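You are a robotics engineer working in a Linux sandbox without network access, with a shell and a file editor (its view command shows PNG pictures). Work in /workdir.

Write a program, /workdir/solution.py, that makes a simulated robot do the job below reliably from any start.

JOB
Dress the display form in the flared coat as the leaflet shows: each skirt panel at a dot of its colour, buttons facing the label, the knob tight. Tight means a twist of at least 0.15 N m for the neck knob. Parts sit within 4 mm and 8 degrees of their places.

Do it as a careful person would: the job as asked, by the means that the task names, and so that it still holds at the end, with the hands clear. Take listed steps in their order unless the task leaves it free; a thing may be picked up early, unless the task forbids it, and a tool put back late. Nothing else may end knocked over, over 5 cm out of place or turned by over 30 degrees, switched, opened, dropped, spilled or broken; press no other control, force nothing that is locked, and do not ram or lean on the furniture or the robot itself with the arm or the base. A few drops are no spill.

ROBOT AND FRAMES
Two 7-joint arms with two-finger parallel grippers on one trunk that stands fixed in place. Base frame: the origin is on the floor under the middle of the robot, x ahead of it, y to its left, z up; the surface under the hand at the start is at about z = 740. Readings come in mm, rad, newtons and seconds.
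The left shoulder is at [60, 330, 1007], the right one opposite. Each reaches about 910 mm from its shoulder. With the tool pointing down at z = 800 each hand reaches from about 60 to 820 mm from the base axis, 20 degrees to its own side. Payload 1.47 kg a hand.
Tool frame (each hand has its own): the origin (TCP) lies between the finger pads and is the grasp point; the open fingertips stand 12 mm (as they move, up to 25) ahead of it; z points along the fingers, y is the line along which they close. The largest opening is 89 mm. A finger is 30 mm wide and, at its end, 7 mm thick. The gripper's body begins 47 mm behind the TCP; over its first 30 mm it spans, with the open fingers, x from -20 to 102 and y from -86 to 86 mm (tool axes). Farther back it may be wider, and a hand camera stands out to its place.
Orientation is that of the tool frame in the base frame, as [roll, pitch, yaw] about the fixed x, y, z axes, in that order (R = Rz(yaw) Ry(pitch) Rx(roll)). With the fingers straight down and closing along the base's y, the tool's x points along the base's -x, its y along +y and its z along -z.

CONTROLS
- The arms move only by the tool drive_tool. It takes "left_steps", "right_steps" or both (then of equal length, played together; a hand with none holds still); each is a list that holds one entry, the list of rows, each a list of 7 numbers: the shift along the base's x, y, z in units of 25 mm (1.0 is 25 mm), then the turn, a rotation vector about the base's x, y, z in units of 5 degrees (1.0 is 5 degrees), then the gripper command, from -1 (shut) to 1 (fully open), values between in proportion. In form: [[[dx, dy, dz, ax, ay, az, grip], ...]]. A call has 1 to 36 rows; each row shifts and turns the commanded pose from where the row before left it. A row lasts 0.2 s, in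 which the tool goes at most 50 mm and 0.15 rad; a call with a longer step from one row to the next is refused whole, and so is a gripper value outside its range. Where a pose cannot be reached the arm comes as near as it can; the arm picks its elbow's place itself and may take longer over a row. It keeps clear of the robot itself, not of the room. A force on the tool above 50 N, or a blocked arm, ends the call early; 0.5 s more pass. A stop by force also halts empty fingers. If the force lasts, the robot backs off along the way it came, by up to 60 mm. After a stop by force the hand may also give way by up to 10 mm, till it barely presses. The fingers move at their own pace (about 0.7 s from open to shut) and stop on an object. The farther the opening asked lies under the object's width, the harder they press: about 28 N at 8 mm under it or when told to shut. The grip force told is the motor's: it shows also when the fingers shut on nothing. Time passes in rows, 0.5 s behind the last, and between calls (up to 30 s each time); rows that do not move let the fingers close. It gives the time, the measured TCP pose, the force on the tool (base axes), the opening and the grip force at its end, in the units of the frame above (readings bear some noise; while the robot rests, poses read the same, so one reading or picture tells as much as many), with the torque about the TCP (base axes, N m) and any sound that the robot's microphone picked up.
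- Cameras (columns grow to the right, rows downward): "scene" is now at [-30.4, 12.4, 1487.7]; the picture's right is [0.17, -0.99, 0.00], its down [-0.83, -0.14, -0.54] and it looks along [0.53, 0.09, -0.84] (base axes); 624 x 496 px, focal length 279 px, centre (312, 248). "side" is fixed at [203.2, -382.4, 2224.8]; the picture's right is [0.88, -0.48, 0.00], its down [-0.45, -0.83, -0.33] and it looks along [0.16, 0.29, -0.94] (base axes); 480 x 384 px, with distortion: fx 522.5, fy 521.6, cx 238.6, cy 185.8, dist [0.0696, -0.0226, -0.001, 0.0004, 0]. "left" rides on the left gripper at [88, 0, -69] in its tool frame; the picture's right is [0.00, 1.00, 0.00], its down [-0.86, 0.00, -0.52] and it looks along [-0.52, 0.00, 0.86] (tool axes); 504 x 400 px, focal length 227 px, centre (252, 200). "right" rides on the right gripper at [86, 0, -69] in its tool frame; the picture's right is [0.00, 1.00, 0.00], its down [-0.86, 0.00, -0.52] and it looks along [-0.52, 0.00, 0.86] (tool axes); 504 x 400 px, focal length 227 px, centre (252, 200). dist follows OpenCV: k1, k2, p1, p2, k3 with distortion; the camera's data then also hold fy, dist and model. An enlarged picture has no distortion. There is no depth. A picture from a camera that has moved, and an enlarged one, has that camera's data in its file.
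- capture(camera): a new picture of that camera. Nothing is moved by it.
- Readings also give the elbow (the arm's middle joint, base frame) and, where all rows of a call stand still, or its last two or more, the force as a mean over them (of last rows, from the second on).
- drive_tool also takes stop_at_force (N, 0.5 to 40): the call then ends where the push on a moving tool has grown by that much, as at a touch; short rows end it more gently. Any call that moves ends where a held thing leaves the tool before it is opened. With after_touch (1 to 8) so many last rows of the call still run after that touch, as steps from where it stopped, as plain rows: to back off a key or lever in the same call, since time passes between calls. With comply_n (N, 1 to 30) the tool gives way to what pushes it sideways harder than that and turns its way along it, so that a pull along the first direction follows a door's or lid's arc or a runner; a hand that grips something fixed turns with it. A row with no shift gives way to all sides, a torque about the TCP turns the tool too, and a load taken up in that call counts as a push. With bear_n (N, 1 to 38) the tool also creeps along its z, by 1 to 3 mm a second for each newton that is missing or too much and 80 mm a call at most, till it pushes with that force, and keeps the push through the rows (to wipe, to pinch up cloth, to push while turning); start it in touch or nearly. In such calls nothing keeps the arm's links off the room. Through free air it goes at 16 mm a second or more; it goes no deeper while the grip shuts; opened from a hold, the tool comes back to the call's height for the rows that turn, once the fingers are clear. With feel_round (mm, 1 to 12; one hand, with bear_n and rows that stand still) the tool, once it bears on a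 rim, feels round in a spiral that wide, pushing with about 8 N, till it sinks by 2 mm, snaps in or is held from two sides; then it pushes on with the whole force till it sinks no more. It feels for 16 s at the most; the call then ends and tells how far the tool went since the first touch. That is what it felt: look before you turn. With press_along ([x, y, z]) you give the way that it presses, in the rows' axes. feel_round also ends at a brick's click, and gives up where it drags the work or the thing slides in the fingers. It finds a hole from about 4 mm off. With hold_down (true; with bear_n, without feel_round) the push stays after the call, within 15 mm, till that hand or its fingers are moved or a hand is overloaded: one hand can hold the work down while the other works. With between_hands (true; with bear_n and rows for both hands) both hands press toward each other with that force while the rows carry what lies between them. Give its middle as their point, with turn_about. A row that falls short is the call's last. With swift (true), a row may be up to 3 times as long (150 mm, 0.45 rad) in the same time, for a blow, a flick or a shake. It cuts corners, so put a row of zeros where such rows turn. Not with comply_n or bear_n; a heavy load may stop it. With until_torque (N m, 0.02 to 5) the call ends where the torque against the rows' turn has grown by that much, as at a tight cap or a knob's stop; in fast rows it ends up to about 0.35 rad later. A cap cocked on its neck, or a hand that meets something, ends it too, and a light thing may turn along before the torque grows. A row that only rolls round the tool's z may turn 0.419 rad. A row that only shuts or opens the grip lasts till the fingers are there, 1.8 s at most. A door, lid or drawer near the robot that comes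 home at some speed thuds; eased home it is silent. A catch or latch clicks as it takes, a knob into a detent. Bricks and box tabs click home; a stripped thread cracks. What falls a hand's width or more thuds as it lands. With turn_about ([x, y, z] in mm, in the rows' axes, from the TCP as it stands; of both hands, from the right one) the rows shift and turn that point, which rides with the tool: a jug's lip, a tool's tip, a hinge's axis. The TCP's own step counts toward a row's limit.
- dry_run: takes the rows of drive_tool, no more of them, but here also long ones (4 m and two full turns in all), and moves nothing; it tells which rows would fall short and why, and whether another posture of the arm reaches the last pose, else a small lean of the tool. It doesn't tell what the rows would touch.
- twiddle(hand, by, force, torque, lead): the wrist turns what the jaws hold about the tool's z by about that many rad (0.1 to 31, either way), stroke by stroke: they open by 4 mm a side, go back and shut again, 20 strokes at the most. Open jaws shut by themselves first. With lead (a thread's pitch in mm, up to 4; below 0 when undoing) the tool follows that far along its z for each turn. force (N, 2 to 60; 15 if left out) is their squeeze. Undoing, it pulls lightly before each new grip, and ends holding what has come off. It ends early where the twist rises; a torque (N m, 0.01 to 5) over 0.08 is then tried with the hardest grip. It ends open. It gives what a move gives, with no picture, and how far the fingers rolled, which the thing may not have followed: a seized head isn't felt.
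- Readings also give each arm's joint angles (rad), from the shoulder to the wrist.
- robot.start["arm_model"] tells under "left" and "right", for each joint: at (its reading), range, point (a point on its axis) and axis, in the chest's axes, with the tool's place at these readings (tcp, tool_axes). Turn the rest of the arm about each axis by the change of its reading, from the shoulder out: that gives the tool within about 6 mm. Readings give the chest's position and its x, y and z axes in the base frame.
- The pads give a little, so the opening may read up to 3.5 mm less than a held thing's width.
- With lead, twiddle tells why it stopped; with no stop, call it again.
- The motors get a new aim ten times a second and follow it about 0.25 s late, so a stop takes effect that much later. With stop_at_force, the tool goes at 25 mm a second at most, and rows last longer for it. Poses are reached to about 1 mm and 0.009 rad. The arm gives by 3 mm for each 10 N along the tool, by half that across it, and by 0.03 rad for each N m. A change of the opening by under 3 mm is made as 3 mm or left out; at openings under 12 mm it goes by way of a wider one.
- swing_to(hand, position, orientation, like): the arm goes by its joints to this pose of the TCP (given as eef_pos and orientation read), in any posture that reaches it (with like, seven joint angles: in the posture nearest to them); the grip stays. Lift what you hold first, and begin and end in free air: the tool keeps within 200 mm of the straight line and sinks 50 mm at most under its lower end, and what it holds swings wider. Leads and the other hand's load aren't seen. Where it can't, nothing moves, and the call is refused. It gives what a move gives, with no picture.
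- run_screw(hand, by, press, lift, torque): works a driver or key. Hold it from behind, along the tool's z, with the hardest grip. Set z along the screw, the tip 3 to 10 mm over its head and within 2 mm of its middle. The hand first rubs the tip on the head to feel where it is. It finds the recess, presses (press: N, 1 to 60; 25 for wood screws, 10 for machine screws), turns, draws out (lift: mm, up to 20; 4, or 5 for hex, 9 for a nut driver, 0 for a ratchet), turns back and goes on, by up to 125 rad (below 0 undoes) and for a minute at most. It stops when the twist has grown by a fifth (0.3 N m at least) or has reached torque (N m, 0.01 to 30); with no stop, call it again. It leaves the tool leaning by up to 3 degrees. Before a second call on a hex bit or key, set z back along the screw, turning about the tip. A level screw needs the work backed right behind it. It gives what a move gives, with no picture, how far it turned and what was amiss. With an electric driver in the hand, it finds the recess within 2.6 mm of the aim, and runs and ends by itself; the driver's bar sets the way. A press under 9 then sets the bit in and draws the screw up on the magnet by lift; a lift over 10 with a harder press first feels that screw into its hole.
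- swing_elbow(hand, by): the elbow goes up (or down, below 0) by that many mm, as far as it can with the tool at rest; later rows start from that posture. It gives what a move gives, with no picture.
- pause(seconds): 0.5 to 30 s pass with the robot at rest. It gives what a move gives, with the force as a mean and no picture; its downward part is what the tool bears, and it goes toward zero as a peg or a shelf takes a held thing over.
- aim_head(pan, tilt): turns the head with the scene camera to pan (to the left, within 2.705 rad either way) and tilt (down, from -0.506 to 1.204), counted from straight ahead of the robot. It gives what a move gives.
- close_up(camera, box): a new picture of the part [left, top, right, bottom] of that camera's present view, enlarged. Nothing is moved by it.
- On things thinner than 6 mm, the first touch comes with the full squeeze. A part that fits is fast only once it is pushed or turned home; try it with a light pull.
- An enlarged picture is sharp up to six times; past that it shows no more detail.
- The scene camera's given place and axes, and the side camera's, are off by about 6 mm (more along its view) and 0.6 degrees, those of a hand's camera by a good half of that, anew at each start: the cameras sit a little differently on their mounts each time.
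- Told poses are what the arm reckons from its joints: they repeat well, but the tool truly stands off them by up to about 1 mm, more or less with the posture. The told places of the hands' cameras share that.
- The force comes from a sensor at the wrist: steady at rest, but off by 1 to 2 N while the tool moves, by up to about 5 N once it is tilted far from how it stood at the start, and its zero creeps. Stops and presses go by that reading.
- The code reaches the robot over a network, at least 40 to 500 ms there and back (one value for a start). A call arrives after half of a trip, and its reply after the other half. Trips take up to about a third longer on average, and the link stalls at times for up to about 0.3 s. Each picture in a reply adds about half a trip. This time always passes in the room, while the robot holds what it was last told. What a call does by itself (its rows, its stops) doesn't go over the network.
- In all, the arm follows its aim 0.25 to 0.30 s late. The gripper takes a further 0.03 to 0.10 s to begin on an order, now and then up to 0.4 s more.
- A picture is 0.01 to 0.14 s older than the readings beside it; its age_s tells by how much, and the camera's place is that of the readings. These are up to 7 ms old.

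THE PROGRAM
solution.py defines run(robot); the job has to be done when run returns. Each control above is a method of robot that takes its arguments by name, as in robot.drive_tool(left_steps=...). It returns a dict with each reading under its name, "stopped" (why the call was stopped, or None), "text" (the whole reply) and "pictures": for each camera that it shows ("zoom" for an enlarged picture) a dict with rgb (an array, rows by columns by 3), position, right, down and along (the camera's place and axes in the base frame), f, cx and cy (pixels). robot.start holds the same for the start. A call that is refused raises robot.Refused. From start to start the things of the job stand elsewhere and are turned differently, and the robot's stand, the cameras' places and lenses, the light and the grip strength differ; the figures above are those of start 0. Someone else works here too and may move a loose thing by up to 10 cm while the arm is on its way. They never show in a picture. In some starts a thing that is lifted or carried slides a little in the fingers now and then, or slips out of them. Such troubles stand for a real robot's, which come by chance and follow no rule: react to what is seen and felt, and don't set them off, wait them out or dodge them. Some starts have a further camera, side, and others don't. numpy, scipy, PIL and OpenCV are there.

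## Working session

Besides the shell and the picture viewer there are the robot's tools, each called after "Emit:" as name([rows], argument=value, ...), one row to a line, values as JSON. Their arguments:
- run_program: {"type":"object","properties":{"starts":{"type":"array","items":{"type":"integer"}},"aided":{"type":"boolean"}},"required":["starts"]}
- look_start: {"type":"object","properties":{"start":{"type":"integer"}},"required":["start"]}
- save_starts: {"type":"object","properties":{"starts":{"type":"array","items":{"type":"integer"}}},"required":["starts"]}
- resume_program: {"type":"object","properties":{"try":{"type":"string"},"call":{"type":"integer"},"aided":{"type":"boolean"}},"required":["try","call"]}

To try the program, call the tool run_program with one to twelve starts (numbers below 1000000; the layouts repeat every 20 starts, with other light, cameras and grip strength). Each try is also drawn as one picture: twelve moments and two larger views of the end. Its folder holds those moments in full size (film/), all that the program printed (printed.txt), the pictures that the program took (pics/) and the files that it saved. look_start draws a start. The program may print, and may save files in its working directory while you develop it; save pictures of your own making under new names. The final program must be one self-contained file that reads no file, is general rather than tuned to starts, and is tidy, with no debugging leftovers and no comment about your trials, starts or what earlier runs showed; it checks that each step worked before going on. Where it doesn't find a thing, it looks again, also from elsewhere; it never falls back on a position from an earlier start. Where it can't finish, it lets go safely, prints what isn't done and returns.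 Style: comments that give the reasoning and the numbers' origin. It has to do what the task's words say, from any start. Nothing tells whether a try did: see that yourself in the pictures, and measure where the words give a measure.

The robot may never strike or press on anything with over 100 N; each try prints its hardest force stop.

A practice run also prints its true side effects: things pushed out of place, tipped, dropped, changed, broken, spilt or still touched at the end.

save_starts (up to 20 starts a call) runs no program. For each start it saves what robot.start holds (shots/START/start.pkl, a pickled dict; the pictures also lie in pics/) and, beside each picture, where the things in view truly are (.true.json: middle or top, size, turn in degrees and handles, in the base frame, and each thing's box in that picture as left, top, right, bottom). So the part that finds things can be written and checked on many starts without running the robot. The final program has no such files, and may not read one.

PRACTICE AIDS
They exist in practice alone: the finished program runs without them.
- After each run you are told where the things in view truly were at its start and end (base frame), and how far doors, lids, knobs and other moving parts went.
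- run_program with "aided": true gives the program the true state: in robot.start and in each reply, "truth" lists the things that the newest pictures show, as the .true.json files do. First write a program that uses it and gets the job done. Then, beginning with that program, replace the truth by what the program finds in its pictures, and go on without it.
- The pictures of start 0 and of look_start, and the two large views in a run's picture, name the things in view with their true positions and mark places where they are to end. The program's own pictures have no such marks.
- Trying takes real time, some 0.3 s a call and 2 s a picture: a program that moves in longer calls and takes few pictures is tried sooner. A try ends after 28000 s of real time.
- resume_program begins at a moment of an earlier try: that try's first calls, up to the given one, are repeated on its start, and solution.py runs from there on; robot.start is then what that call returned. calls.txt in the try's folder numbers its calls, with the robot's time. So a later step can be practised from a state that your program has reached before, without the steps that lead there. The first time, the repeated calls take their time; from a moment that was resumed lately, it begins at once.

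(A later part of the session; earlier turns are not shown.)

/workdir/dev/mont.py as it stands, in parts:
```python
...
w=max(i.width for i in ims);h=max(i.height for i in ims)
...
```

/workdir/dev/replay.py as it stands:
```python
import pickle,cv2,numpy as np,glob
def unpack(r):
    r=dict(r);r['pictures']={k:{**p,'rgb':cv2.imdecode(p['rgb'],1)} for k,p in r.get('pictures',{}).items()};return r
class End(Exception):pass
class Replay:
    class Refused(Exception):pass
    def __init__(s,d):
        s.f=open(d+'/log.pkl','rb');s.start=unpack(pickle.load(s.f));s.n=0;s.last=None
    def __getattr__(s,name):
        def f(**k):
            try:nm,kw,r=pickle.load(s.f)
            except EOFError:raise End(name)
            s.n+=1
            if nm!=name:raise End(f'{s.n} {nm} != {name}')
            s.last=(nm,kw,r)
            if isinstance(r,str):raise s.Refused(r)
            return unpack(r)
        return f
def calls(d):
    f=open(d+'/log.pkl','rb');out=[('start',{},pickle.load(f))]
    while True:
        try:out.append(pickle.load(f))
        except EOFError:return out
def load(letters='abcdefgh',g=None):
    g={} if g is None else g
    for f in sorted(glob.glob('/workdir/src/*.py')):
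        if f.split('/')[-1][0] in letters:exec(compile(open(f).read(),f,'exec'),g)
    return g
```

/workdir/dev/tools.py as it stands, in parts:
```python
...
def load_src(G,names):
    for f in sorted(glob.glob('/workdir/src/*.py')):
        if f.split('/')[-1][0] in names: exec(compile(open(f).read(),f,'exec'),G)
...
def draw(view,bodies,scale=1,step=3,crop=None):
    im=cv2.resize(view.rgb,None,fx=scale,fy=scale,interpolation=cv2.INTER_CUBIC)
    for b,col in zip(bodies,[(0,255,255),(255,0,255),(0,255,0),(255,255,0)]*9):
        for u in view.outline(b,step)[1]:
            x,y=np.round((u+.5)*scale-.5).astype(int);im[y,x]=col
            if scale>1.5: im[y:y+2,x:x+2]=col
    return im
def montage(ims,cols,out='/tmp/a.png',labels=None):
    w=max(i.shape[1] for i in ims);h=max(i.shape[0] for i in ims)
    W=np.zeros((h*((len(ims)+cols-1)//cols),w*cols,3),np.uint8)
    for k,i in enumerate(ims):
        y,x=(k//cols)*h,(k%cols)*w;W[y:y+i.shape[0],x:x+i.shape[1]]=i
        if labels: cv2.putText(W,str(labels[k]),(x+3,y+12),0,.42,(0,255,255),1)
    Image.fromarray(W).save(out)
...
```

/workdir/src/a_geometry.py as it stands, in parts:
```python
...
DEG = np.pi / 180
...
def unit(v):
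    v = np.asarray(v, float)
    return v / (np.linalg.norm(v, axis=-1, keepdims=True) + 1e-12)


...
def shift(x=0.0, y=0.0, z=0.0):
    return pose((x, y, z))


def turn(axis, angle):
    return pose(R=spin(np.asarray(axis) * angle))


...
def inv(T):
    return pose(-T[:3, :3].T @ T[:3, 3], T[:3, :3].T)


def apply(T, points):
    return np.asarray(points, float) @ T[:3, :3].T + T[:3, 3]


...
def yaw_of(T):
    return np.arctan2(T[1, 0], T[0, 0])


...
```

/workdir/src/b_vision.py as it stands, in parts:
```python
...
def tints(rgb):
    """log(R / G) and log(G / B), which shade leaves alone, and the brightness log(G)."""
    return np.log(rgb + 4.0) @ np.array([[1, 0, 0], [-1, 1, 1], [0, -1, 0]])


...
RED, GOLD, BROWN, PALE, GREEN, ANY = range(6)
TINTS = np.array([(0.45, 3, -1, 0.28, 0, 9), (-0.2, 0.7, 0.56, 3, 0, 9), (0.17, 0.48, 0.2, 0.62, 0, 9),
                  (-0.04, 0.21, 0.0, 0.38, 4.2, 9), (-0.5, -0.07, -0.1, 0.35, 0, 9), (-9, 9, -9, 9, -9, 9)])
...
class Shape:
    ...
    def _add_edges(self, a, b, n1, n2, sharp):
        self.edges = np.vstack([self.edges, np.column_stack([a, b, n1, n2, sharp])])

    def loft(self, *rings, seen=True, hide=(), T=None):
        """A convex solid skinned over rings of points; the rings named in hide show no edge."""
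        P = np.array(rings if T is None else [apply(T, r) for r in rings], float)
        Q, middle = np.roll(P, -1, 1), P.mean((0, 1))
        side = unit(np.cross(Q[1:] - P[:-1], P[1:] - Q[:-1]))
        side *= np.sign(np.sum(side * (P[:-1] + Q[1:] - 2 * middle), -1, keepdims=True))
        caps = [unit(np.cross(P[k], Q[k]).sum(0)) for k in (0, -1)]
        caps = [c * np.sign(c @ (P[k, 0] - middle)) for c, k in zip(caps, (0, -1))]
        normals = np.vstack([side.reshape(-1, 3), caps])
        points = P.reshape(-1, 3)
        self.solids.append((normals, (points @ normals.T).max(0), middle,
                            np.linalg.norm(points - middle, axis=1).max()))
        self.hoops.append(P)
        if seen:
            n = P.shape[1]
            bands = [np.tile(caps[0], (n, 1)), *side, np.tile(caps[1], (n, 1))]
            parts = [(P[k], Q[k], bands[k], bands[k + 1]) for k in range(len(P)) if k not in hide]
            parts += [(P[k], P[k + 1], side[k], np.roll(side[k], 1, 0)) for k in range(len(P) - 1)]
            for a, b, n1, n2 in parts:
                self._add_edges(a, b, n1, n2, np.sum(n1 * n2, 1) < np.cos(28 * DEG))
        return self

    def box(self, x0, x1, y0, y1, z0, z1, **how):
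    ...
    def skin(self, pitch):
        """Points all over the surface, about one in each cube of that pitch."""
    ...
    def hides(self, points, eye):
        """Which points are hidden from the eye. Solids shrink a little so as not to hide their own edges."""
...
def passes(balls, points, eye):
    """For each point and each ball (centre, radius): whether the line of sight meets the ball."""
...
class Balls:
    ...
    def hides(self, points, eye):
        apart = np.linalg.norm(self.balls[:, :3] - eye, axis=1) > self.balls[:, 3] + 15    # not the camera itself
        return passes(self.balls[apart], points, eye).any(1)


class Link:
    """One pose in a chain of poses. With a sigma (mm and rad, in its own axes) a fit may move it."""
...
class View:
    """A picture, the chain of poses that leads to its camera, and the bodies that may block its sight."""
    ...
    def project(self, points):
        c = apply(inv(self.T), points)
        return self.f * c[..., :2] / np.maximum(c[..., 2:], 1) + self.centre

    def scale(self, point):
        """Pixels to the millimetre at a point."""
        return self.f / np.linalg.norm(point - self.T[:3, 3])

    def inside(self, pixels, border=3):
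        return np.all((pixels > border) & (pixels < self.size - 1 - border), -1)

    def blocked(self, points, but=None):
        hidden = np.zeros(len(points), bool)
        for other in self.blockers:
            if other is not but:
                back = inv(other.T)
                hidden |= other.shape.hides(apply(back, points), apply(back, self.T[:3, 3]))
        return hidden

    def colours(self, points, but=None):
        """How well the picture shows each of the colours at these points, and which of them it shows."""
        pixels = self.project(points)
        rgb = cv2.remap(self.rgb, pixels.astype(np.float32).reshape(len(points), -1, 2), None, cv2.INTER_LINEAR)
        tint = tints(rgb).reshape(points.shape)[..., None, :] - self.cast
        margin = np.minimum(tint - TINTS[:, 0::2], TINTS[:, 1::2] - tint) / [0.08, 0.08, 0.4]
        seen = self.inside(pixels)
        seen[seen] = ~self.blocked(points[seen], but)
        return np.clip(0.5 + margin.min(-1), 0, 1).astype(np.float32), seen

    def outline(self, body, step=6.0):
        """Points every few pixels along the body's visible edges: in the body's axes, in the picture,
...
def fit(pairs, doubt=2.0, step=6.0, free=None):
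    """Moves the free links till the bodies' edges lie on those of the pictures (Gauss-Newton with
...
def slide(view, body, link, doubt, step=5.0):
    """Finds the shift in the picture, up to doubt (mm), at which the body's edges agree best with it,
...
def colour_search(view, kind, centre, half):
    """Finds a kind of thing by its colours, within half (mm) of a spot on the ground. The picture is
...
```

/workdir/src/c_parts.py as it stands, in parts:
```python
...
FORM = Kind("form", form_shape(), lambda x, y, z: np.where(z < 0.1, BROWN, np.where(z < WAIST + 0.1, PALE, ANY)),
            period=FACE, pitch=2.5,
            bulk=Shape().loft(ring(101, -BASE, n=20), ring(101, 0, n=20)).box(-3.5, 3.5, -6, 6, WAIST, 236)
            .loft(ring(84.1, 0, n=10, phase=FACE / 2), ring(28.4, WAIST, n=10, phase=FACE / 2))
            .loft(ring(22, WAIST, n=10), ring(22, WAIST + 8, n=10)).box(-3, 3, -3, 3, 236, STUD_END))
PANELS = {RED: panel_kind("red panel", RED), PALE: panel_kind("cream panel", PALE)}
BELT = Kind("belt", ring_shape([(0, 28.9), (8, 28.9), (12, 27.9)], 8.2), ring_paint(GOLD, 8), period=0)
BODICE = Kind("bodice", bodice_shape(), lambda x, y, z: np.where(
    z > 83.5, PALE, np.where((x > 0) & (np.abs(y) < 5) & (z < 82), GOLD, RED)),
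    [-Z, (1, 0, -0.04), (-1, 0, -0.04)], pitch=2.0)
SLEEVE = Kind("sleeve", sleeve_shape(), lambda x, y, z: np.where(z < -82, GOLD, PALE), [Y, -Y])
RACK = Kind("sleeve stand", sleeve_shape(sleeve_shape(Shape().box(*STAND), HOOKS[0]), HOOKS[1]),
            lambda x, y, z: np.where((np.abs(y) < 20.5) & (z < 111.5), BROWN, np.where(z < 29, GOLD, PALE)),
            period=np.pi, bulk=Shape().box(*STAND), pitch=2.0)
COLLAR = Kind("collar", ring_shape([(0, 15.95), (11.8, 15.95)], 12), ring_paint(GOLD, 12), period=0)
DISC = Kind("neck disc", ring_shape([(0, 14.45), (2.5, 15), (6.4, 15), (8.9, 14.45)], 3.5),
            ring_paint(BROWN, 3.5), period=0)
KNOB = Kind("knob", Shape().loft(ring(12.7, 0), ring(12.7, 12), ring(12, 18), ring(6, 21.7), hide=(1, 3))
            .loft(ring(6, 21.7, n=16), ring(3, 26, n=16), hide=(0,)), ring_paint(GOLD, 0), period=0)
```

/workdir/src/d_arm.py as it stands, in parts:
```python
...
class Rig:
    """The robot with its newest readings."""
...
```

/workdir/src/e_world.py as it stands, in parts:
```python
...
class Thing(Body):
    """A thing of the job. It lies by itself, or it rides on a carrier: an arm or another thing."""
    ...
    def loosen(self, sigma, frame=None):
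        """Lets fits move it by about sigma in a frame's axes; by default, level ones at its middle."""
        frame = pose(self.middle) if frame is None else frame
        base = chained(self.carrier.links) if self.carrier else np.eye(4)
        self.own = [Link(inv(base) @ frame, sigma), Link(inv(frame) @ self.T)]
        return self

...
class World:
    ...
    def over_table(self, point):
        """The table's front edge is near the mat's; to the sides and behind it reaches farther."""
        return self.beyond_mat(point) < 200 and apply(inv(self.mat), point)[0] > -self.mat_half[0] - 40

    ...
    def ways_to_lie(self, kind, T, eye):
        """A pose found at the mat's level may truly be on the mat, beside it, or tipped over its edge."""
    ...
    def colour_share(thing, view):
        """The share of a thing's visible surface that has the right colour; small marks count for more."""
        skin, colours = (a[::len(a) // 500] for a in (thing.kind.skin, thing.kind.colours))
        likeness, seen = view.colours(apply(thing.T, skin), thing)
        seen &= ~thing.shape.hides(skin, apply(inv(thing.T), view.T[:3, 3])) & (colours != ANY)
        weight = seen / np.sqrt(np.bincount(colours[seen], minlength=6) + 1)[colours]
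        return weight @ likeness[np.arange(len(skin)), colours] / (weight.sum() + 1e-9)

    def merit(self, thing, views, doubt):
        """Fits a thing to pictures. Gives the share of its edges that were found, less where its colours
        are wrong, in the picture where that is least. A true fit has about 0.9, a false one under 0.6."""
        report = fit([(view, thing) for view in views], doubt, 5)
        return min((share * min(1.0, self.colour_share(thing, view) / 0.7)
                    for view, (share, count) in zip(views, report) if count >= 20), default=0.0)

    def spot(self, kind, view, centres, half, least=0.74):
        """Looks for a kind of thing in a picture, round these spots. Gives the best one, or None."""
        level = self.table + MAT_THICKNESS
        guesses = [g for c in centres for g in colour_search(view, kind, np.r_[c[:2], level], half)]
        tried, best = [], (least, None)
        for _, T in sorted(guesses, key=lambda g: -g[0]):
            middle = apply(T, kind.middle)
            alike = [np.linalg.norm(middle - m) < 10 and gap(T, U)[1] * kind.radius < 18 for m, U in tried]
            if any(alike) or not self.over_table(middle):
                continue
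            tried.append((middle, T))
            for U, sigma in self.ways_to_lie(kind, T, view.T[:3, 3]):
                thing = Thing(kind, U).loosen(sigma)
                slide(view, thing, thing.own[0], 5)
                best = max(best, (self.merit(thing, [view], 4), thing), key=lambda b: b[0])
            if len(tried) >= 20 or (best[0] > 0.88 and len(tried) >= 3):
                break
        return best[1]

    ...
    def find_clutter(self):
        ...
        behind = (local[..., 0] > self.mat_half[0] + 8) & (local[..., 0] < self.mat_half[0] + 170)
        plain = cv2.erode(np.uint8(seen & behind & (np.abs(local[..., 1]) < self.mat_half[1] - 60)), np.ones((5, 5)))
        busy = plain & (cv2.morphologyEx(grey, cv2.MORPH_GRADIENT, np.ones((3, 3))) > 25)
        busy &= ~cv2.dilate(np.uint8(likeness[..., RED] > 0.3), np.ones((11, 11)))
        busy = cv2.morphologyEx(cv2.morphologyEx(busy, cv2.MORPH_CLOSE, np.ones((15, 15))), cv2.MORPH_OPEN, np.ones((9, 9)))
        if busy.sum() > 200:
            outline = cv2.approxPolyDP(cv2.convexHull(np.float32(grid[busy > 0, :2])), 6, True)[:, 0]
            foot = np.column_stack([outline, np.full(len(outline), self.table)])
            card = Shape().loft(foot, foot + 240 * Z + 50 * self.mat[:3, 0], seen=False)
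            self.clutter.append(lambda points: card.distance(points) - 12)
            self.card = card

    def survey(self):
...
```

```bash
cd /workdir && python - <<'E'
import re
p='src/b_vision.py';s=open(p).read()
s=s.replace('''        apart = np.linalg.norm(self.balls[:, :3] - eye, axis=1) > self.balls[:, 3] + 15    # not the camera itself
        return passes(self.balls[apart], points, eye).any(1)
''','''        centres, radii = self.balls[:, :3] - eye, self.balls[:, 3]
        distance, hidden = np.linalg.norm(centres, axis=1), np.zeros(len(points), bool)
        for i in range(0, len(points), 4000):
            # Only balls in the cone of these rays count, and not the one round the camera itself.
            rays = unit(points[i:i + 4000] - eye)
            axis = unit(rays.mean(0))
            cone = np.arccos(np.clip(rays @ axis, -1, 1)).max() + np.arcsin(np.minimum(radii / distance, 1))
            near = (np.arccos(np.clip(unit(centres) @ axis, -1, 1)) <= cone) & (distance > radii + 15)
            hidden[i:i + 4000] = passes(self.balls[near], points[i:i + 4000], eye).any(1)
        return hidden
''')
s=s.replace('''        tint = tints(rgb).reshape(points.shape)[..., None, :] - self.cast
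        margin = np.minimum(tint - TINTS[:, 0::2], TINTS[:, 1::2] - tint) / [0.08, 0.08, 0.4]
        seen = self.inside(pixels)
        seen[seen] = ~self.blocked(points[seen], but)
        return np.clip(0.5 + margin.min(-1), 0, 1).astype(np.float32), seen
''','''        tint = tints(rgb).reshape(points.shape) - self.cast
        margins = [(np.minimum(tint - t[0::2], t[1::2] - tint) / [0.08, 0.08, 0.4]).min(-1) for t in TINTS]
        seen = self.inside(pixels)
        seen[seen] = ~self.blocked(points[seen], but)
        return np.clip(0.5 + np.stack(margins, -1), 0, 1).astype(np.float32), seen
''')
open(p,'w').write(s)
E
cat > /tmp/r.py <<'E'
import resource,sys,time
sys.path.insert(0,'/workdir/dev')
from replay import *
load('abcde',globals())
r=Replay('/workdir/runs/008_start14');w=World(Rig(r))
views=[]
op=w.photo
def photo(*a,**k):
    v=op(*a,**k);views.append(v);v.n=r.n;return v
w.photo=photo
t=time.time()
try:w.survey()
except (End,Failed) as e:print('end',e)
print(resource.getrusage(0).ru_maxrss/1e3,time.time()-t,r.n,[v.n for v in views])
w.clutter=[];w.photo=None;w.rig.robot=None
import pickle
pickle.dump([(v.n,v.rgb,v.f,v.centre,v.T,v.cast) for v in views],open('/tmp/v14.pkl','wb'))
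pickle.dump((w.mat,w.mat_half,w.table,[(t.kind.name,t.T) for t in w.things]),open('/tmp/w14.pkl','wb'))
for v in views:cv2.imwrite(f'/tmp/v{v.n:03d}.png',v.rgb[...,::-1])
E
rm -f /tmp/v0*.png; python /tmp/r.py; ls /tmp/v0*; cat dev/mont.py; cat dev/tools.py
```

```text
end not to be found: bodice
337.544 28.920852422714233 89 [7, 8, 11, 13, 15, 17, 22, 24, 26, 28, 32, 33, 34, 37, 41, 45, 48, 52, 57, 62, 66, 69, 72, 76, 80, 85, 89]
/tmp/v007.png
/tmp/v008.png
/tmp/v011.png
/tmp/v013.png
/tmp/v015.png
/tmp/v017.png
/tmp/v022.png
/tmp/v024.png
/tmp/v026.png
/tmp/v028.png
/tmp/v032.png
/tmp/v033.png
/tmp/v034.png
/tmp/v037.png
/tmp/v041.png
/tmp/v045.png
/tmp/v048.png
/tmp/v052.png
/tmp/v057.png
/tmp/v062.png
/tmp/v066.png
/tmp/v069.png
/tmp/v072.png
/tmp/v076.png
/tmp/v080.png
/tmp/v085.png
/tmp/v089.png
import sys
from PIL import Image, ImageDraw
# mont.py out cols scale files...
out=sys.argv[1];c=int(sys.argv[2]);s=float(sys.argv[3]);fs=sys.argv[4:]
ims=[Image.open(f).convert('RGB') for f in fs]
ims=[i.resize((int(i.width*s),int(i.height*s)),Image.LANCZOS) for i in ims]
w=max(i.width for i in ims);h=max(i.height for i in ims)
W=Image.new('RGB',(w*c,h*((len(ims)+c-1)//c)))
for k,i in enumerate(ims):
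    ImageDraw.Draw(i).text((3,3),fs[k].split('/')[-1],fill=(0,255,255))
    W.paste(i,((k%c)*w,(k//c)*h))
W.save(out)
import pickle,glob,sys,numpy as np,cv2
from PIL import Image
np.set_printoptions(precision=3,suppress=True,linewidth=170)
def load_src(G,names):
    for f in sorted(glob.glob('/workdir/src/*.py')):
        if f.split('/')[-1][0] in names: exec(compile(open(f).read(),f,'exec'),G)
load_src(globals(),'abc')
A=np.arcsin(0.5176)
def mount(x=87): return pose((x,0,-69),np.column_stack([[0,1,0],[-np.cos(A),0,-np.sin(A)],[-np.sin(A),0,np.cos(A)]]))
def tool_of(st,h): return pose(st[h+'_eef_pos'],Rotation.from_euler('xyz',st[h+'_orientation']).as_matrix())
def draw(view,bodies,scale=1,step=3,crop=None):
    im=cv2.resize(view.rgb,None,fx=scale,fy=scale,interpolation=cv2.INTER_CUBIC)
    for b,col in zip(bodies,[(0,255,255),(255,0,255),(0,255,0),(255,255,0)]*9):
        for u in view.outline(b,step)[1]:
            x,y=np.round((u+.5)*scale-.5).astype(int);im[y,x]=col
            if scale>1.5: im[y:y+2,x:x+2]=col
    return im
def montage(ims,cols,out='/tmp/a.png',labels=None):
    w=max(i.shape[1] for i in ims);h=max(i.shape[0] for i in ims)
    W=np.zeros((h*((len(ims)+cols-1)//cols),w*cols,3),np.uint8)
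    for k,i in enumerate(ims):
        y,x=(k//cols)*h,(k%cols)*w;W[y:y+i.shape[0],x:x+i.shape[1]]=i
        if labels: cv2.putText(W,str(labels[k]),(x+3,y+12),0,.42,(0,255,255),1)
    Image.fromarray(W).save(out)
def shapefit(maker,P,free,pairs,reaches=(8,6,4,3,2,2,2),step=4,sig=2.0,extra=()):
    """joint fit of shape numbers and links; pairs (view, body) whose body.shape is remade by maker(P)"""
    allp=list(pairs)+list(extra)
    links=list({id(k):k for v,b in allp for k in v.links+b.links if k.sigma is not None}.values())
    col={id(k):6*i for i,k in enumerate(links)};n0=6*len(links);P0=dict(P)
    firm=np.concatenate([k.sigma for k in links]+[np.full(len(free),sig)])**-2.
    for reach in reaches:
        S=maker(P)
        for v,b in pairs:b.shape=S
        M=[]
        for v,b in allp:
            ids,al,pts,px,nr=v.outline(b,step);M.append((ids,al,nr,*v.edges_near(px,nr,reach)) if len(ids) else None)
        for cut in(1.5*reach,reach,.8*reach):
            S=maker(P);dE=[]
            for v,b in pairs:b.shape=S
            for k in free:
                Q=dict(P);Q[k]+=.01;dE.append((maker(Q).edges[:,:6]-S.edges[:,:6])/.01)
            H=np.diag(firm);g=-firm*np.concatenate([twist(inv(k.prior)@k.T) for k in links]+[[P[k]-P0[k] for k in free]]);rep=[]
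            for j,((v,b),m) in enumerate(zip(allp,M)):
                if m is None:continue
                ids,al,nr,found,wt=m;e=b.shape.edges;pts=e[ids,:3]+al[:,None]*(e[ids,3:6]-e[ids,:3])
                W=apply(b.T,pts);c=apply(inv(v.T),W);miss=np.sum((found-v.project(W))*nr,1)
                sl=(np.column_stack([nr,-np.sum(nr*c[:,:2],1)/c[:,2]])*v.f/c[:,2:])@v.T[:3,:3].T
                J=np.zeros((len(pts),len(g)))
                for sign,ls in((1,b.links),(-1,v.links)):
                    F=np.eye(4)
                    for k in ls:
                        F=F@k.T
                        if k.sigma is not None:
                            s=sign*sl@F[:3,:3];J[:,col[id(k)]:col[id(k)]+6]+=np.hstack([s,np.cross(apply(inv(F),W),s)])
                if j<len(pairs):
                    for i,d in enumerate(dE):J[:,n0+i]=np.sum((sl@b.T[:3,:3])*(d[ids,:3]*(1-al[:,None])+d[ids,3:]*al[:,None]),1)
                w=wt*np.clip(1-(miss/cut)**2,0,1)**2/.7**2;H+=J.T@(J*w[:,None]);g+=J.T@(w*miss);rep.append(np.mean((abs(miss)<1.3)&(wt>.3)))
            d=np.linalg.solve(H,g)
            for k,x in zip(links,d[:n0].reshape(-1,6)):k.T=k.T@pose(x[:3],spin(x[3:]))
            for k,x in zip(free,d[n0:]):P[k]+=x
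    S=maker(P)
    for v,b in pairs:b.shape=S
    sd=np.sqrt(np.diag(np.linalg.inv(H)))[n0:]
    print(' '.join(f'{k}={P[k]:.2f}({s:.2f})' for k,s in zip(free,sd)));print('share',np.round(rep,2))
    return P
load_src(globals(),'d')
HE0={'left':mount()@pose((-.96,4.7,-3.2),spin(np.array([-2,-2,1])/1000)),'right':mount()@pose((.48,.36,-7.6),spin(np.array([6,-2,2])/1000))}
def lv(run,name,h,he,sig=(.5,.0015)):
    p=pickle.load(open(f'/workdir/runs/{run}/{name}.pkl','rb'));v=View(p,[Link(tool_of(p['st'],h),sig),he[h]]);v.st=p['st'];return v
def circles(im,v,balls,s=1,col=(0,255,255)):
    for b in balls:
        c,r=b[:3],b[3];a=np.linspace(0,6.3,40);R=axes(unit(c-v.T[:3,3]),Z+.1);pts=c+r*(np.outer(np.cos(a),R[:,0])+np.outer(np.sin(a),R[:,1]))
        cv2.polylines(im,[(v.project(pts)*s).round().astype(np.int32)],False,col,1)
```

```bash
cd /workdir && python dev/mont.py /tmp/a.png 3 0.9 /tmp/v033.png /tmp/v034.png /tmp/v037.png /tmp/v041.png /tmp/v045.png /tmp/v048.png
```

```text
(no output)
```

View /tmp/a.png

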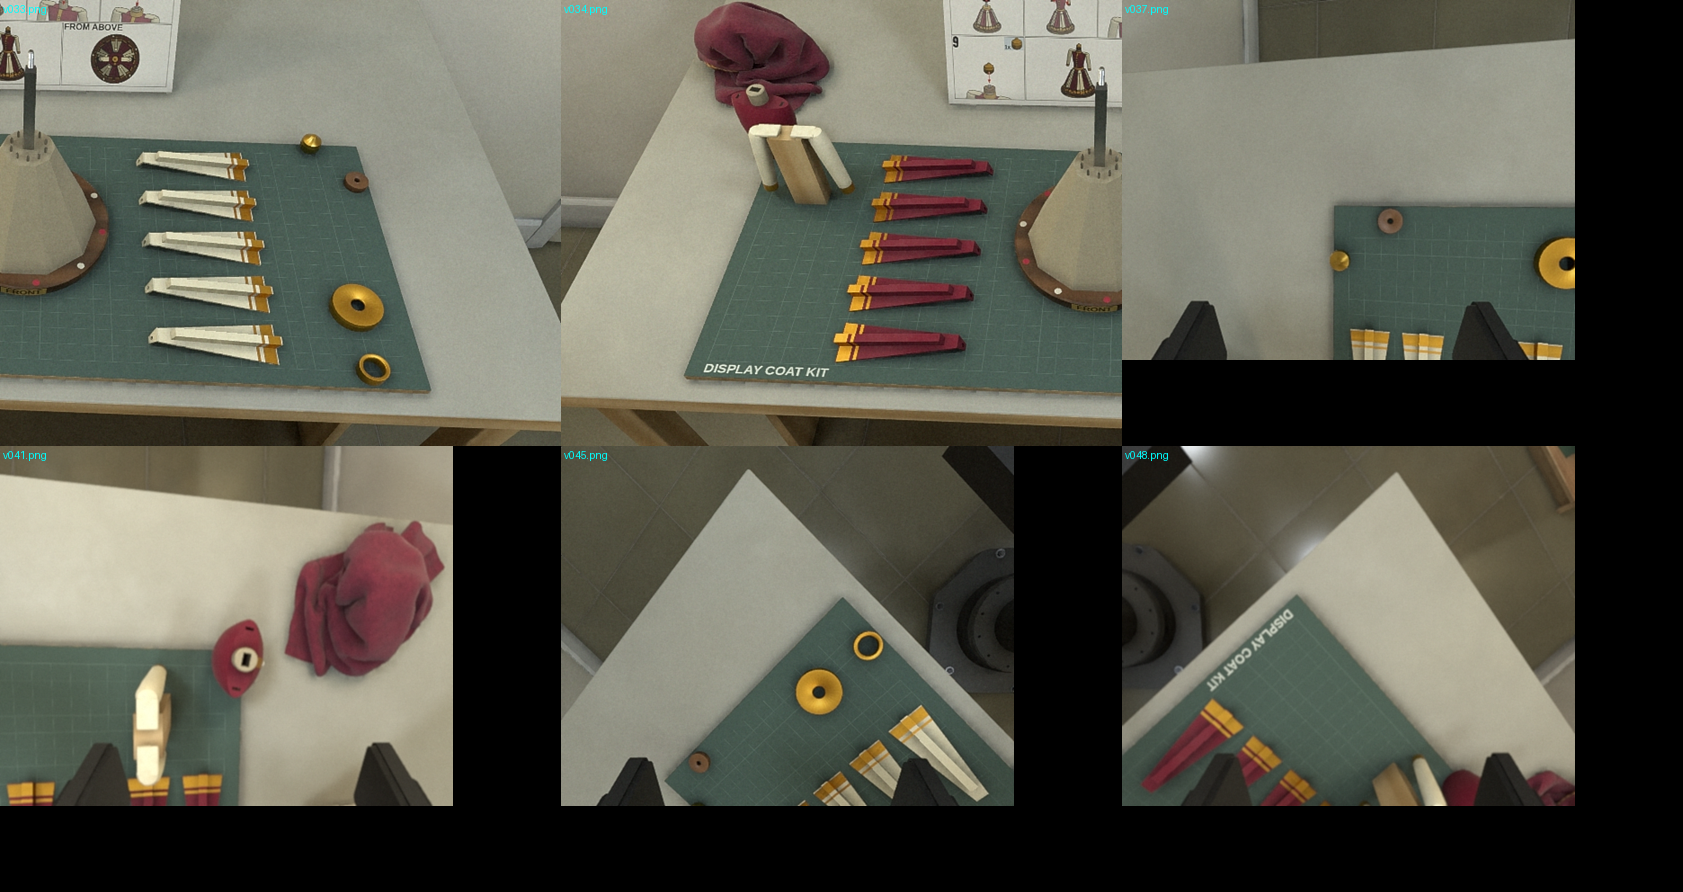

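```bash
cd /workdir && cat > /tmp/d.py <<'E'
exec(open('/workdir/dev/tools.py').read());load_src(globals(),'e')
V={n:(rgb,f,c,T,cast) for n,rgb,f,c,T,cast in pickle.load(open('/tmp/v14.pkl','rb'))}
mat,half,table,things=pickle.load(open('/tmp/w14.pkl','rb'))
w=World.__new__(World);w.mat,w.mat_half,w.table=mat,half,table
kinds={k.name:k for k in [FORM,*PANELS.values(),BELT,BODICE,SLEEVE,RACK,COLLAR,DISC,KNOB]}
w.things=[Thing(kinds[n],T) for n,T in things]
def view(n):
    rgb,f,c,T,cast=V[n];return View(dict(rgb=rgb,f=f,cx=c[0]+.5,cy=c[1]+.5),[Link(T)],w.things,cast)
ims=[];labs=[]
for n in (41,34):
  v=view(n)
  g=sorted(colour_search(v,BODICE,np.array([690,440,749.3]),175),key=lambda g:-g[0])
  print(len(g))
  near=[(i,s,T) for i,(s,T) in enumerate(g) if np.linalg.norm(apply(T,BODICE.middle)[:2]-[706,442])<20]
  for i,s,T in g[:0]+near[:6]:
    best=None
    for U,sig in w.ways_to_lie(BODICE,T,v.T[:3,3]):
        t=Thing(BODICE,U).loosen(sig);slide(v,t,t.own[0],5);rep=fit([(v,t)],4,5)
        r=(rep[0][0],w.colour_share(t,v),t)
        if best is None or r[0]>best[0]:best=r
    t=best[2]
    print(i,round(s,2),apply(T,BODICE.middle),round(yaw_of(T)/DEG),T[2,2].round(1),best[:2],t.middle,round(yaw_of(t.T)/DEG),t.T[2,2].round(2))
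    im=draw(v,[t],3);u=(v.project(t.middle)*3).astype(int);ims.append(im[max(0,u[1]-160):u[1]+160,max(0,u[0]-140):u[0]+140])
  print([(round(s,2),apply(T,BODICE.middle)[:2].round()) for s,T in g[:8]])
montage(ims,6)
E
python /tmp/d.py
```

```text
243
0 0.75 [710.  445.  799.2] -18 1.0 (0.7303370786516854, np.float64(0.5740352154169576)) [705.247 442.967 799.41 ] -11 1.0
1 0.75 [710.  442.5 799.2] -9 1.0 (0.7333333333333333, np.float64(0.5617125815227899)) [705.054 442.411 799.487] -11 1.0
2 0.69 [710.  440.  799.2] 0 1.0 (0.48863636363636365, np.float64(0.5987676481841491)) [705.289 442.607 799.171] -1 1.0
3 0.69 [710.  445.  799.2] -27 1.0 (0.5444444444444444, np.float64(0.5811486911032845)) [706.177 445.877 801.23 ] -27 1.0
4 0.67 [710.  440.  799.2] 9 1.0 (0.48863636363636365, np.float64(0.5914066919974466)) [705.562 442.501 799.619] 1 1.0
5 0.65 [710.    440.    777.144] 0 0.0 (0.3389830508474576, np.float64(0.5703408108144528)) [701.94  438.218 778.835] -37 0.04
[(0.75, array([710., 445.])), (0.75, array([710., 442.])), (0.69, array([710., 440.])), (0.69, array([710., 445.])), (0.67, array([710., 440.])), (0.65, array([710., 440.])), (0.65, array([712., 448.])), (0.6, array([720., 438.]))]
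279
3 0.63 [710.  442.5 799.2] 99 1.0 (0.6029411764705882, np.float64(0.6799490884109857)) [710.844 438.686 798.627] 105 1.0
30 0.55 [710.  440.  799.2] 72 1.0 (0.6428571428571429, np.float64(0.7829765153462362)) [708.208 440.367 799.637] 72 1.0
31 0.55 [710.  442.5 799.2] 90 1.0 (0.6515151515151515, np.float64(0.7363915417654282)) [712.545 440.875 799.882] 88 0.99
33 0.54 [707.5 440.  799.2] 81 1.0 (0.6666666666666666, np.float64(0.8278334122906276)) [707.692 439.753 799.797] 78 1.0
41 0.53 [710.  442.5 799.2] 54 1.0 (0.6301369863013698, np.float64(0.7359488475526785)) [708.676 436.169 798.213] 60 0.99
43 0.53 [710.  440.  799.2] 63 1.0 (0.5652173913043478, np.float64(0.7453150976224148)) [707.634 440.896 799.071] 65 1.0
[(0.65, array([745., 445.])), (0.63, array([740., 445.])), (0.63, array([742., 438.])), (0.63, array([710., 442.])), (0.63, array([865., 588.])), (0.63, array([740., 442.])), (0.62, array([738., 460.])), (0.62, array([738., 435.]))]
```

View /tmp/a.png

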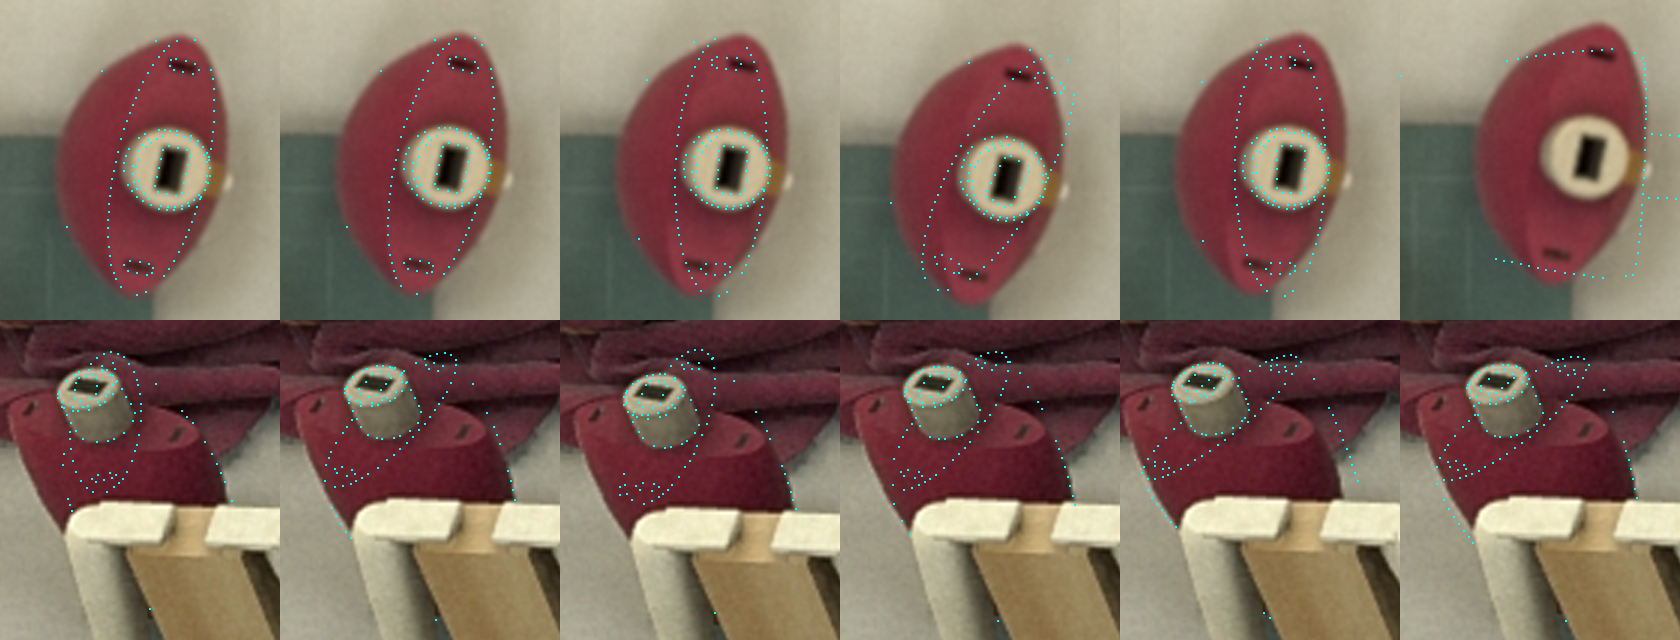

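```bash
cd /workdir && python - <<'E'
p='src/b_vision.py';s=open(p).read()
s=s.replace('''    def loft(self, *rings, seen=True, hide=(), T=None):
        """A convex solid skinned over rings of points; the rings named in hide show no edge."""''','''    def loft(self, *rings, soft=(), T=None):
        """A convex solid skinned over rings of points. The soft rings show only as its outline."""''')
s=s.replace('''        if seen:
            n = P.shape[1]
            bands = [np.tile(caps[0], (n, 1)), *side, np.tile(caps[1], (n, 1))]
            parts = [(P[k], Q[k], bands[k], bands[k + 1]) for k in range(len(P)) if k not in hide]
            parts += [(P[k], P[k + 1], side[k], np.roll(side[k], 1, 0)) for k in range(len(P) - 1)]
            for a, b, n1, n2 in parts:
                self._add_edges(a, b, n1, n2, np.sum(n1 * n2, 1) < np.cos(28 * DEG))
        return self
''','''        bands = [np.tile(caps[0], (P.shape[1], 1)), *side, np.tile(caps[1], (P.shape[1], 1))]
        parts = [(P[k], Q[k], bands[k], bands[k + 1], k not in soft) for k in range(len(P))]
        parts += [(P[k], P[k + 1], side[k], np.roll(side[k], 1, 0), True) for k in range(len(P) - 1)]
        for a, b, n1, n2, hard in parts:
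            self._add_edges(a, b, n1, n2, hard & (np.sum(n1 * n2, 1) < np.cos(28 * DEG)))
        return self
''')
open(p,'w').write(s)
p='src/c_parts.py';s=open(p).read()
s=s.replace('hide=','soft=')
s=s.replace("""    z > 83.5, PALE, np.where(""","""    z > 83.5, np.where(np.hypot(x, y) < 8, ANY, PALE), np.where(""")
open(p,'w').write(s)
p='src/e_world.py';s=open(p).read()
s=s.replace(', seen=False)',')')
open(p,'w').write(s)
E
cat >> /tmp/d.py <<'E'
v=view(41)
t=Thing(BODICE,shift(705.2,443,749.3)@turn(Z,-11*DEG))
for p in [(0,9,99.8),(9,0,99.8),(0,20,82.8),(0,-20,82.8),(-24,0,64),(24,0,64)]:
    u=v.project(apply(t.T,p)).round().astype(int);print(p,v.rgb[u[1],u[0]],tints(v.rgb[u[1],u[0]])-v.cast)
print(v.cast)
E
python /tmp/d.py
```

```text
233
0 0.75 [710.  445.  799.2] -18 1.0 (0.7288135593220338, np.float64(0.6188337821484516)) [705.769 442.048 796.667] -12 1.0
1 0.74 [710.  442.5 799.2] -9 1.0 (0.7457627118644068, np.float64(0.6129186210554876)) [705.719 441.986 797.047] -11 1.0
2 0.68 [710.  445.  799.2] -27 1.0 (0.5726495726495726, np.float64(0.5724483604158859)) [705.825 442.468 797.028] -14 1.0
3 0.68 [710.  440.  799.2] 0 1.0 (0.7372881355932204, np.float64(0.6084419118186519)) [705.703 442.14  797.588] -12 1.0
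4 0.67 [710.  440.  799.2] 9 1.0 (0.575, np.float64(0.5744929175851003)) [705.481 440.463 799.901] -3 1.0
5 0.65 [710.    440.    777.144] 0 0.0 (0.4067796610169492, np.float64(0.5834473900215279)) [712.13  443.614 780.583] -25 0.14
[(0.75, array([710., 445.])), (0.74, array([710., 442.])), (0.68, array([710., 445.])), (0.68, array([710., 440.])), (0.67, array([710., 440.])), (0.65, array([710., 440.])), (0.64, array([712., 448.])), (0.6, array([720., 438.]))]
270
1 0.63 [710.  442.5 799.2] 99 1.0 (0.5833333333333334, np.float64(0.7544696051110913)) [709.221 438.616 800.064] 100 0.98
30 0.55 [710.  442.5 799.2] 90 1.0 (0.6, np.float64(0.698955264831694)) [710.85  441.775 804.562] 94 0.97
32 0.54 [710.  440.  799.2] 72 1.0 (0.6666666666666666, np.float64(0.8100056273507676)) [708.276 440.062 799.68 ] 79 1.0
35 0.54 [707.5 440.  799.2] 81 1.0 (0.6571428571428571, np.float64(0.8100780121124348)) [707.943 439.857 799.919] 79 1.0
39 0.53 [712.5 442.5 799.2] 54 1.0 (0.7058823529411765, np.float64(0.7246966034882504)) [707.613 436.859 803.025] 69 0.83
42 0.53 [710.  440.  799.2] 63 1.0 (0.5416666666666666, np.float64(0.7493051111278131)) [708.229 440.921 799.211] 66 1.0
[(0.65, array([745., 445.])), (0.63, array([710., 442.])), (0.63, array([742., 438.])), (0.63, array([740., 445.])), (0.62, array([738., 460.])), (0.62, array([740., 442.])), (0.62, array([738., 435.])), (0.62, array([735., 458.]))]
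(0, 9, 99.8) [202 185 149] [0.117 0.266 5.077]
(9, 0, 99.8) [204 189 153] [0.106 0.261 5.098]
(0, 20, 82.8) [133  56  61] [ 0.857 -0.025  3.929]
(0, -20, 82.8) [117  48  57] [ 0.876 -0.105  3.786]
(-24, 0, 64) [116  55  60] [ 0.741 -0.026  3.912]
(24, 0, 64) [138 113  81] [0.225 0.374 4.597]
[-0.031 -0.055  0.165]
```

View /tmp/a.png

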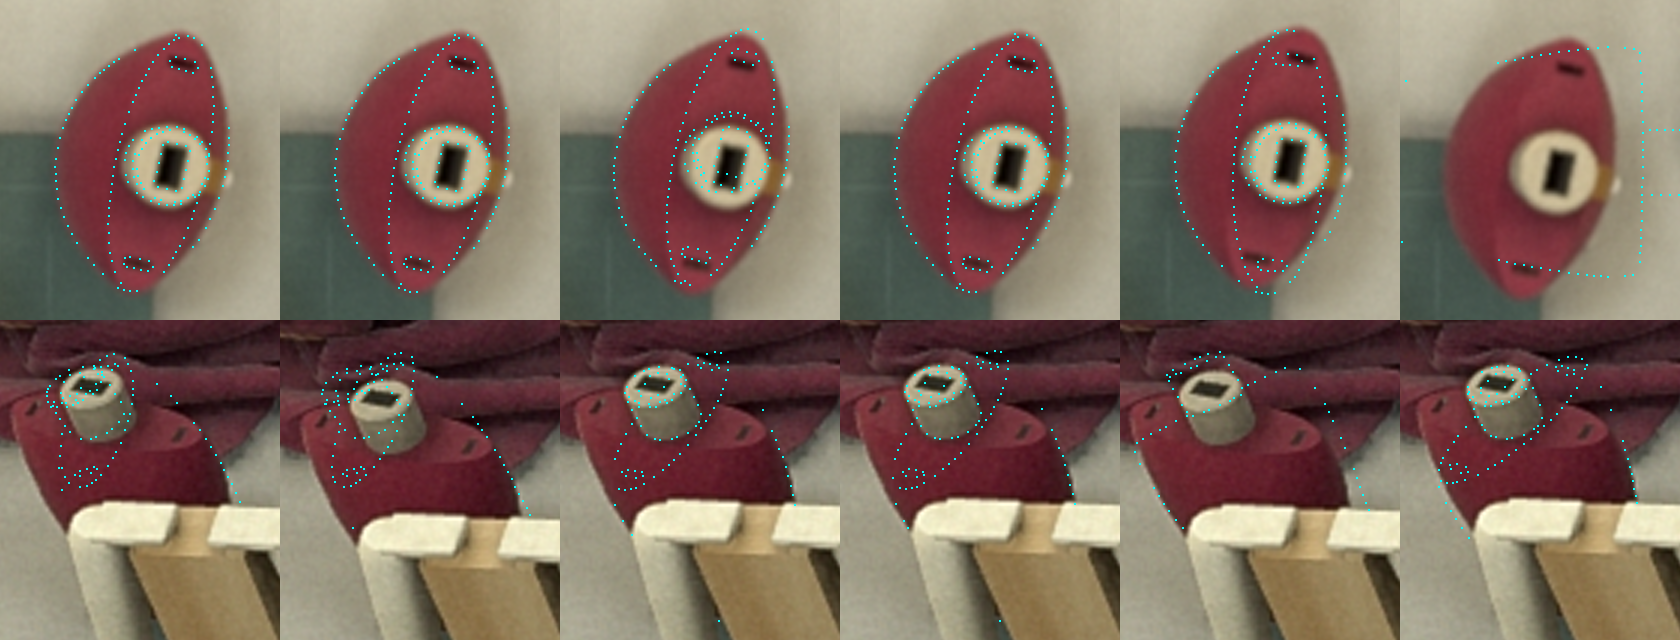

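```bash
cd /workdir && python - <<'E'
p='src/c_parts.py';s=open(p).read()
s=s.replace("loft(*rings, soft=range(1, 7))","loft(*rings, soft=range(1, 8))")
open(p,'w').write(s)
p='src/e_world.py';s=open(p).read()
s=s.replace('''        skin, colours = (a[::len(a) // 500] for a in (thing.kind.skin, thing.kind.colours))
        likeness, seen = view.colours(apply(thing.T, skin), thing)
        seen &= ~thing.shape.hides(skin, apply(inv(thing.T), view.T[:3, 3])) & (colours != ANY)
        weight = seen / np.sqrt(np.bincount(colours[seen], minlength=6) + 1)[colours]
''','''        skin, colours = (a[::len(a) // 800] for a in (thing.kind.skin, thing.kind.colours))
        likeness, seen = view.colours(apply(thing.T, skin), thing)
        seen &= ~thing.shape.hides(skin, apply(inv(thing.T), view.T[:3, 3])) & (colours != ANY)
        # Points that crowd together in the picture, as on a surface seen edge-on, count as one.
        cells = np.round(view.project(apply(thing.T, skin)) / (4 * view.scale(thing.middle))) @ [1, 1e4]
        _, cell = np.unique(cells, return_inverse=True)
        weight = seen / np.maximum(np.bincount(cell, seen), 1)[cell]
        weight /= np.sqrt(np.bincount(colours, weight, 6) + 1)[colours]
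''')
s=s.replace('''            if any(alike) or not self.over_table(middle):
                continue''','''            taken = any(np.mean(t.distance(apply(T, kind.skin[::20])) < 0) > 0.3 for t in self.things)
            if any(alike) or taken or not self.over_table(middle):
                continue''')
s=s.replace("            self.card = card\n","")
open(p,'w').write(s)
E
cat >> /tmp/d.py <<'E'
w.things[:]=[t for t in w.things if t.kind is not KNOB]
for n,c in((33,(700,-330)),(37,(700,-330))):
    t=w.spot(KNOB,view(n),[np.array(c)],160,.3);print(t.middle,w.merit(t,[view(n)],2),w.colour_share(t,view(n)))
    ims.append(draw(view(n),[t],4)[tuple(slice(int(a)-120,int(a)+120) for a in view(n).project(t.middle)[::-1]*4)])
montage(ims[-2:]+ims[:2],6)
E
python /tmp/d.py
```

```text
233
0 0.75 [710.  445.  799.2] -18 1.0 (0.8372093023255814, np.float64(0.6917656968355337)) [705.79  441.992 796.446] -11 1.0
1 0.74 [710.  442.5 799.2] -9 1.0 (0.8470588235294118, np.float64(0.694488747995177)) [705.762 441.95  796.629] -11 1.0
2 0.68 [710.  445.  799.2] -27 1.0 (0.6781609195402298, np.float64(0.6603464761572534)) [706.321 444.041 798.674] -20 1.0
3 0.68 [710.  440.  799.2] 0 1.0 (0.8488372093023255, np.float64(0.6424784833358582)) [705.706 442.072 797.538] -11 1.0
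4 0.67 [710.  440.  799.2] 9 1.0 (0.8470588235294118, np.float64(0.6440152395209234)) [705.714 442.078 797.504] -11 1.0
5 0.65 [710.    440.    777.144] 0 0.0 (0.4067796610169492, np.float64(0.5595990214627873)) [712.13  443.614 780.583] -25 0.14
[(0.75, array([710., 445.])), (0.74, array([710., 442.])), (0.68, array([710., 445.])), (0.68, array([710., 440.])), (0.67, array([710., 440.])), (0.65, array([710., 440.])), (0.64, array([712., 448.])), (0.6, array([720., 438.]))]
270
1 0.63 [710.  442.5 799.2] 99 1.0 (0.7413793103448276, np.float64(0.7908451496401377)) [708.583 438.137 798.684] 99 1.0
30 0.55 [710.  442.5 799.2] 90 1.0 (0.6721311475409836, np.float64(0.786384481900514)) [710.102 439.476 799.009] 91 1.0
32 0.54 [710.  440.  799.2] 72 1.0 (0.7017543859649122, np.float64(0.821312706853239)) [708.459 440.22  799.6  ] 78 1.0
35 0.54 [707.5 440.  799.2] 81 1.0 (0.7368421052631579, np.float64(0.814410085120736)) [708.072 439.985 799.866] 78 1.0
39 0.53 [712.5 442.5 799.2] 54 1.0 (0.7258064516129032, np.float64(0.7613334907026746)) [710.002 442.751 798.65 ] 52 1.0
42 0.53 [710.  440.  799.2] 63 1.0 (0.603448275862069, np.float64(0.8167936166390044)) [708.192 440.918 799.268] 66 1.0
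[(0.65, array([745., 445.])), (0.63, array([710., 442.])), (0.63, array([742., 438.])), (0.63, array([740., 445.])), (0.62, array([738., 460.])), (0.62, array([740., 442.])), (0.62, array([738., 435.])), (0.62, array([735., 458.]))]
(0, 9, 99.8) [202 185 149] [0.117 0.266 5.077]
(9, 0, 99.8) [204 189 153] [0.106 0.261 5.098]
(0, 20, 82.8) [133  56  61] [ 0.857 -0.025  3.929]
(0, -20, 82.8) [117  48  57] [ 0.876 -0.105  3.786]
(-24, 0, 64) [116  55  60] [ 0.741 -0.026  3.912]
(24, 0, 64) [138 113  81] [0.225 0.374 4.597]
[-0.031 -0.055  0.165]
[ 714.424 -366.207  761.584] 0.5780474140466134 0.5587791669117262
[ 708.599 -362.898  762.22 ] 0.6738278187129505 0.6226169044907662
```

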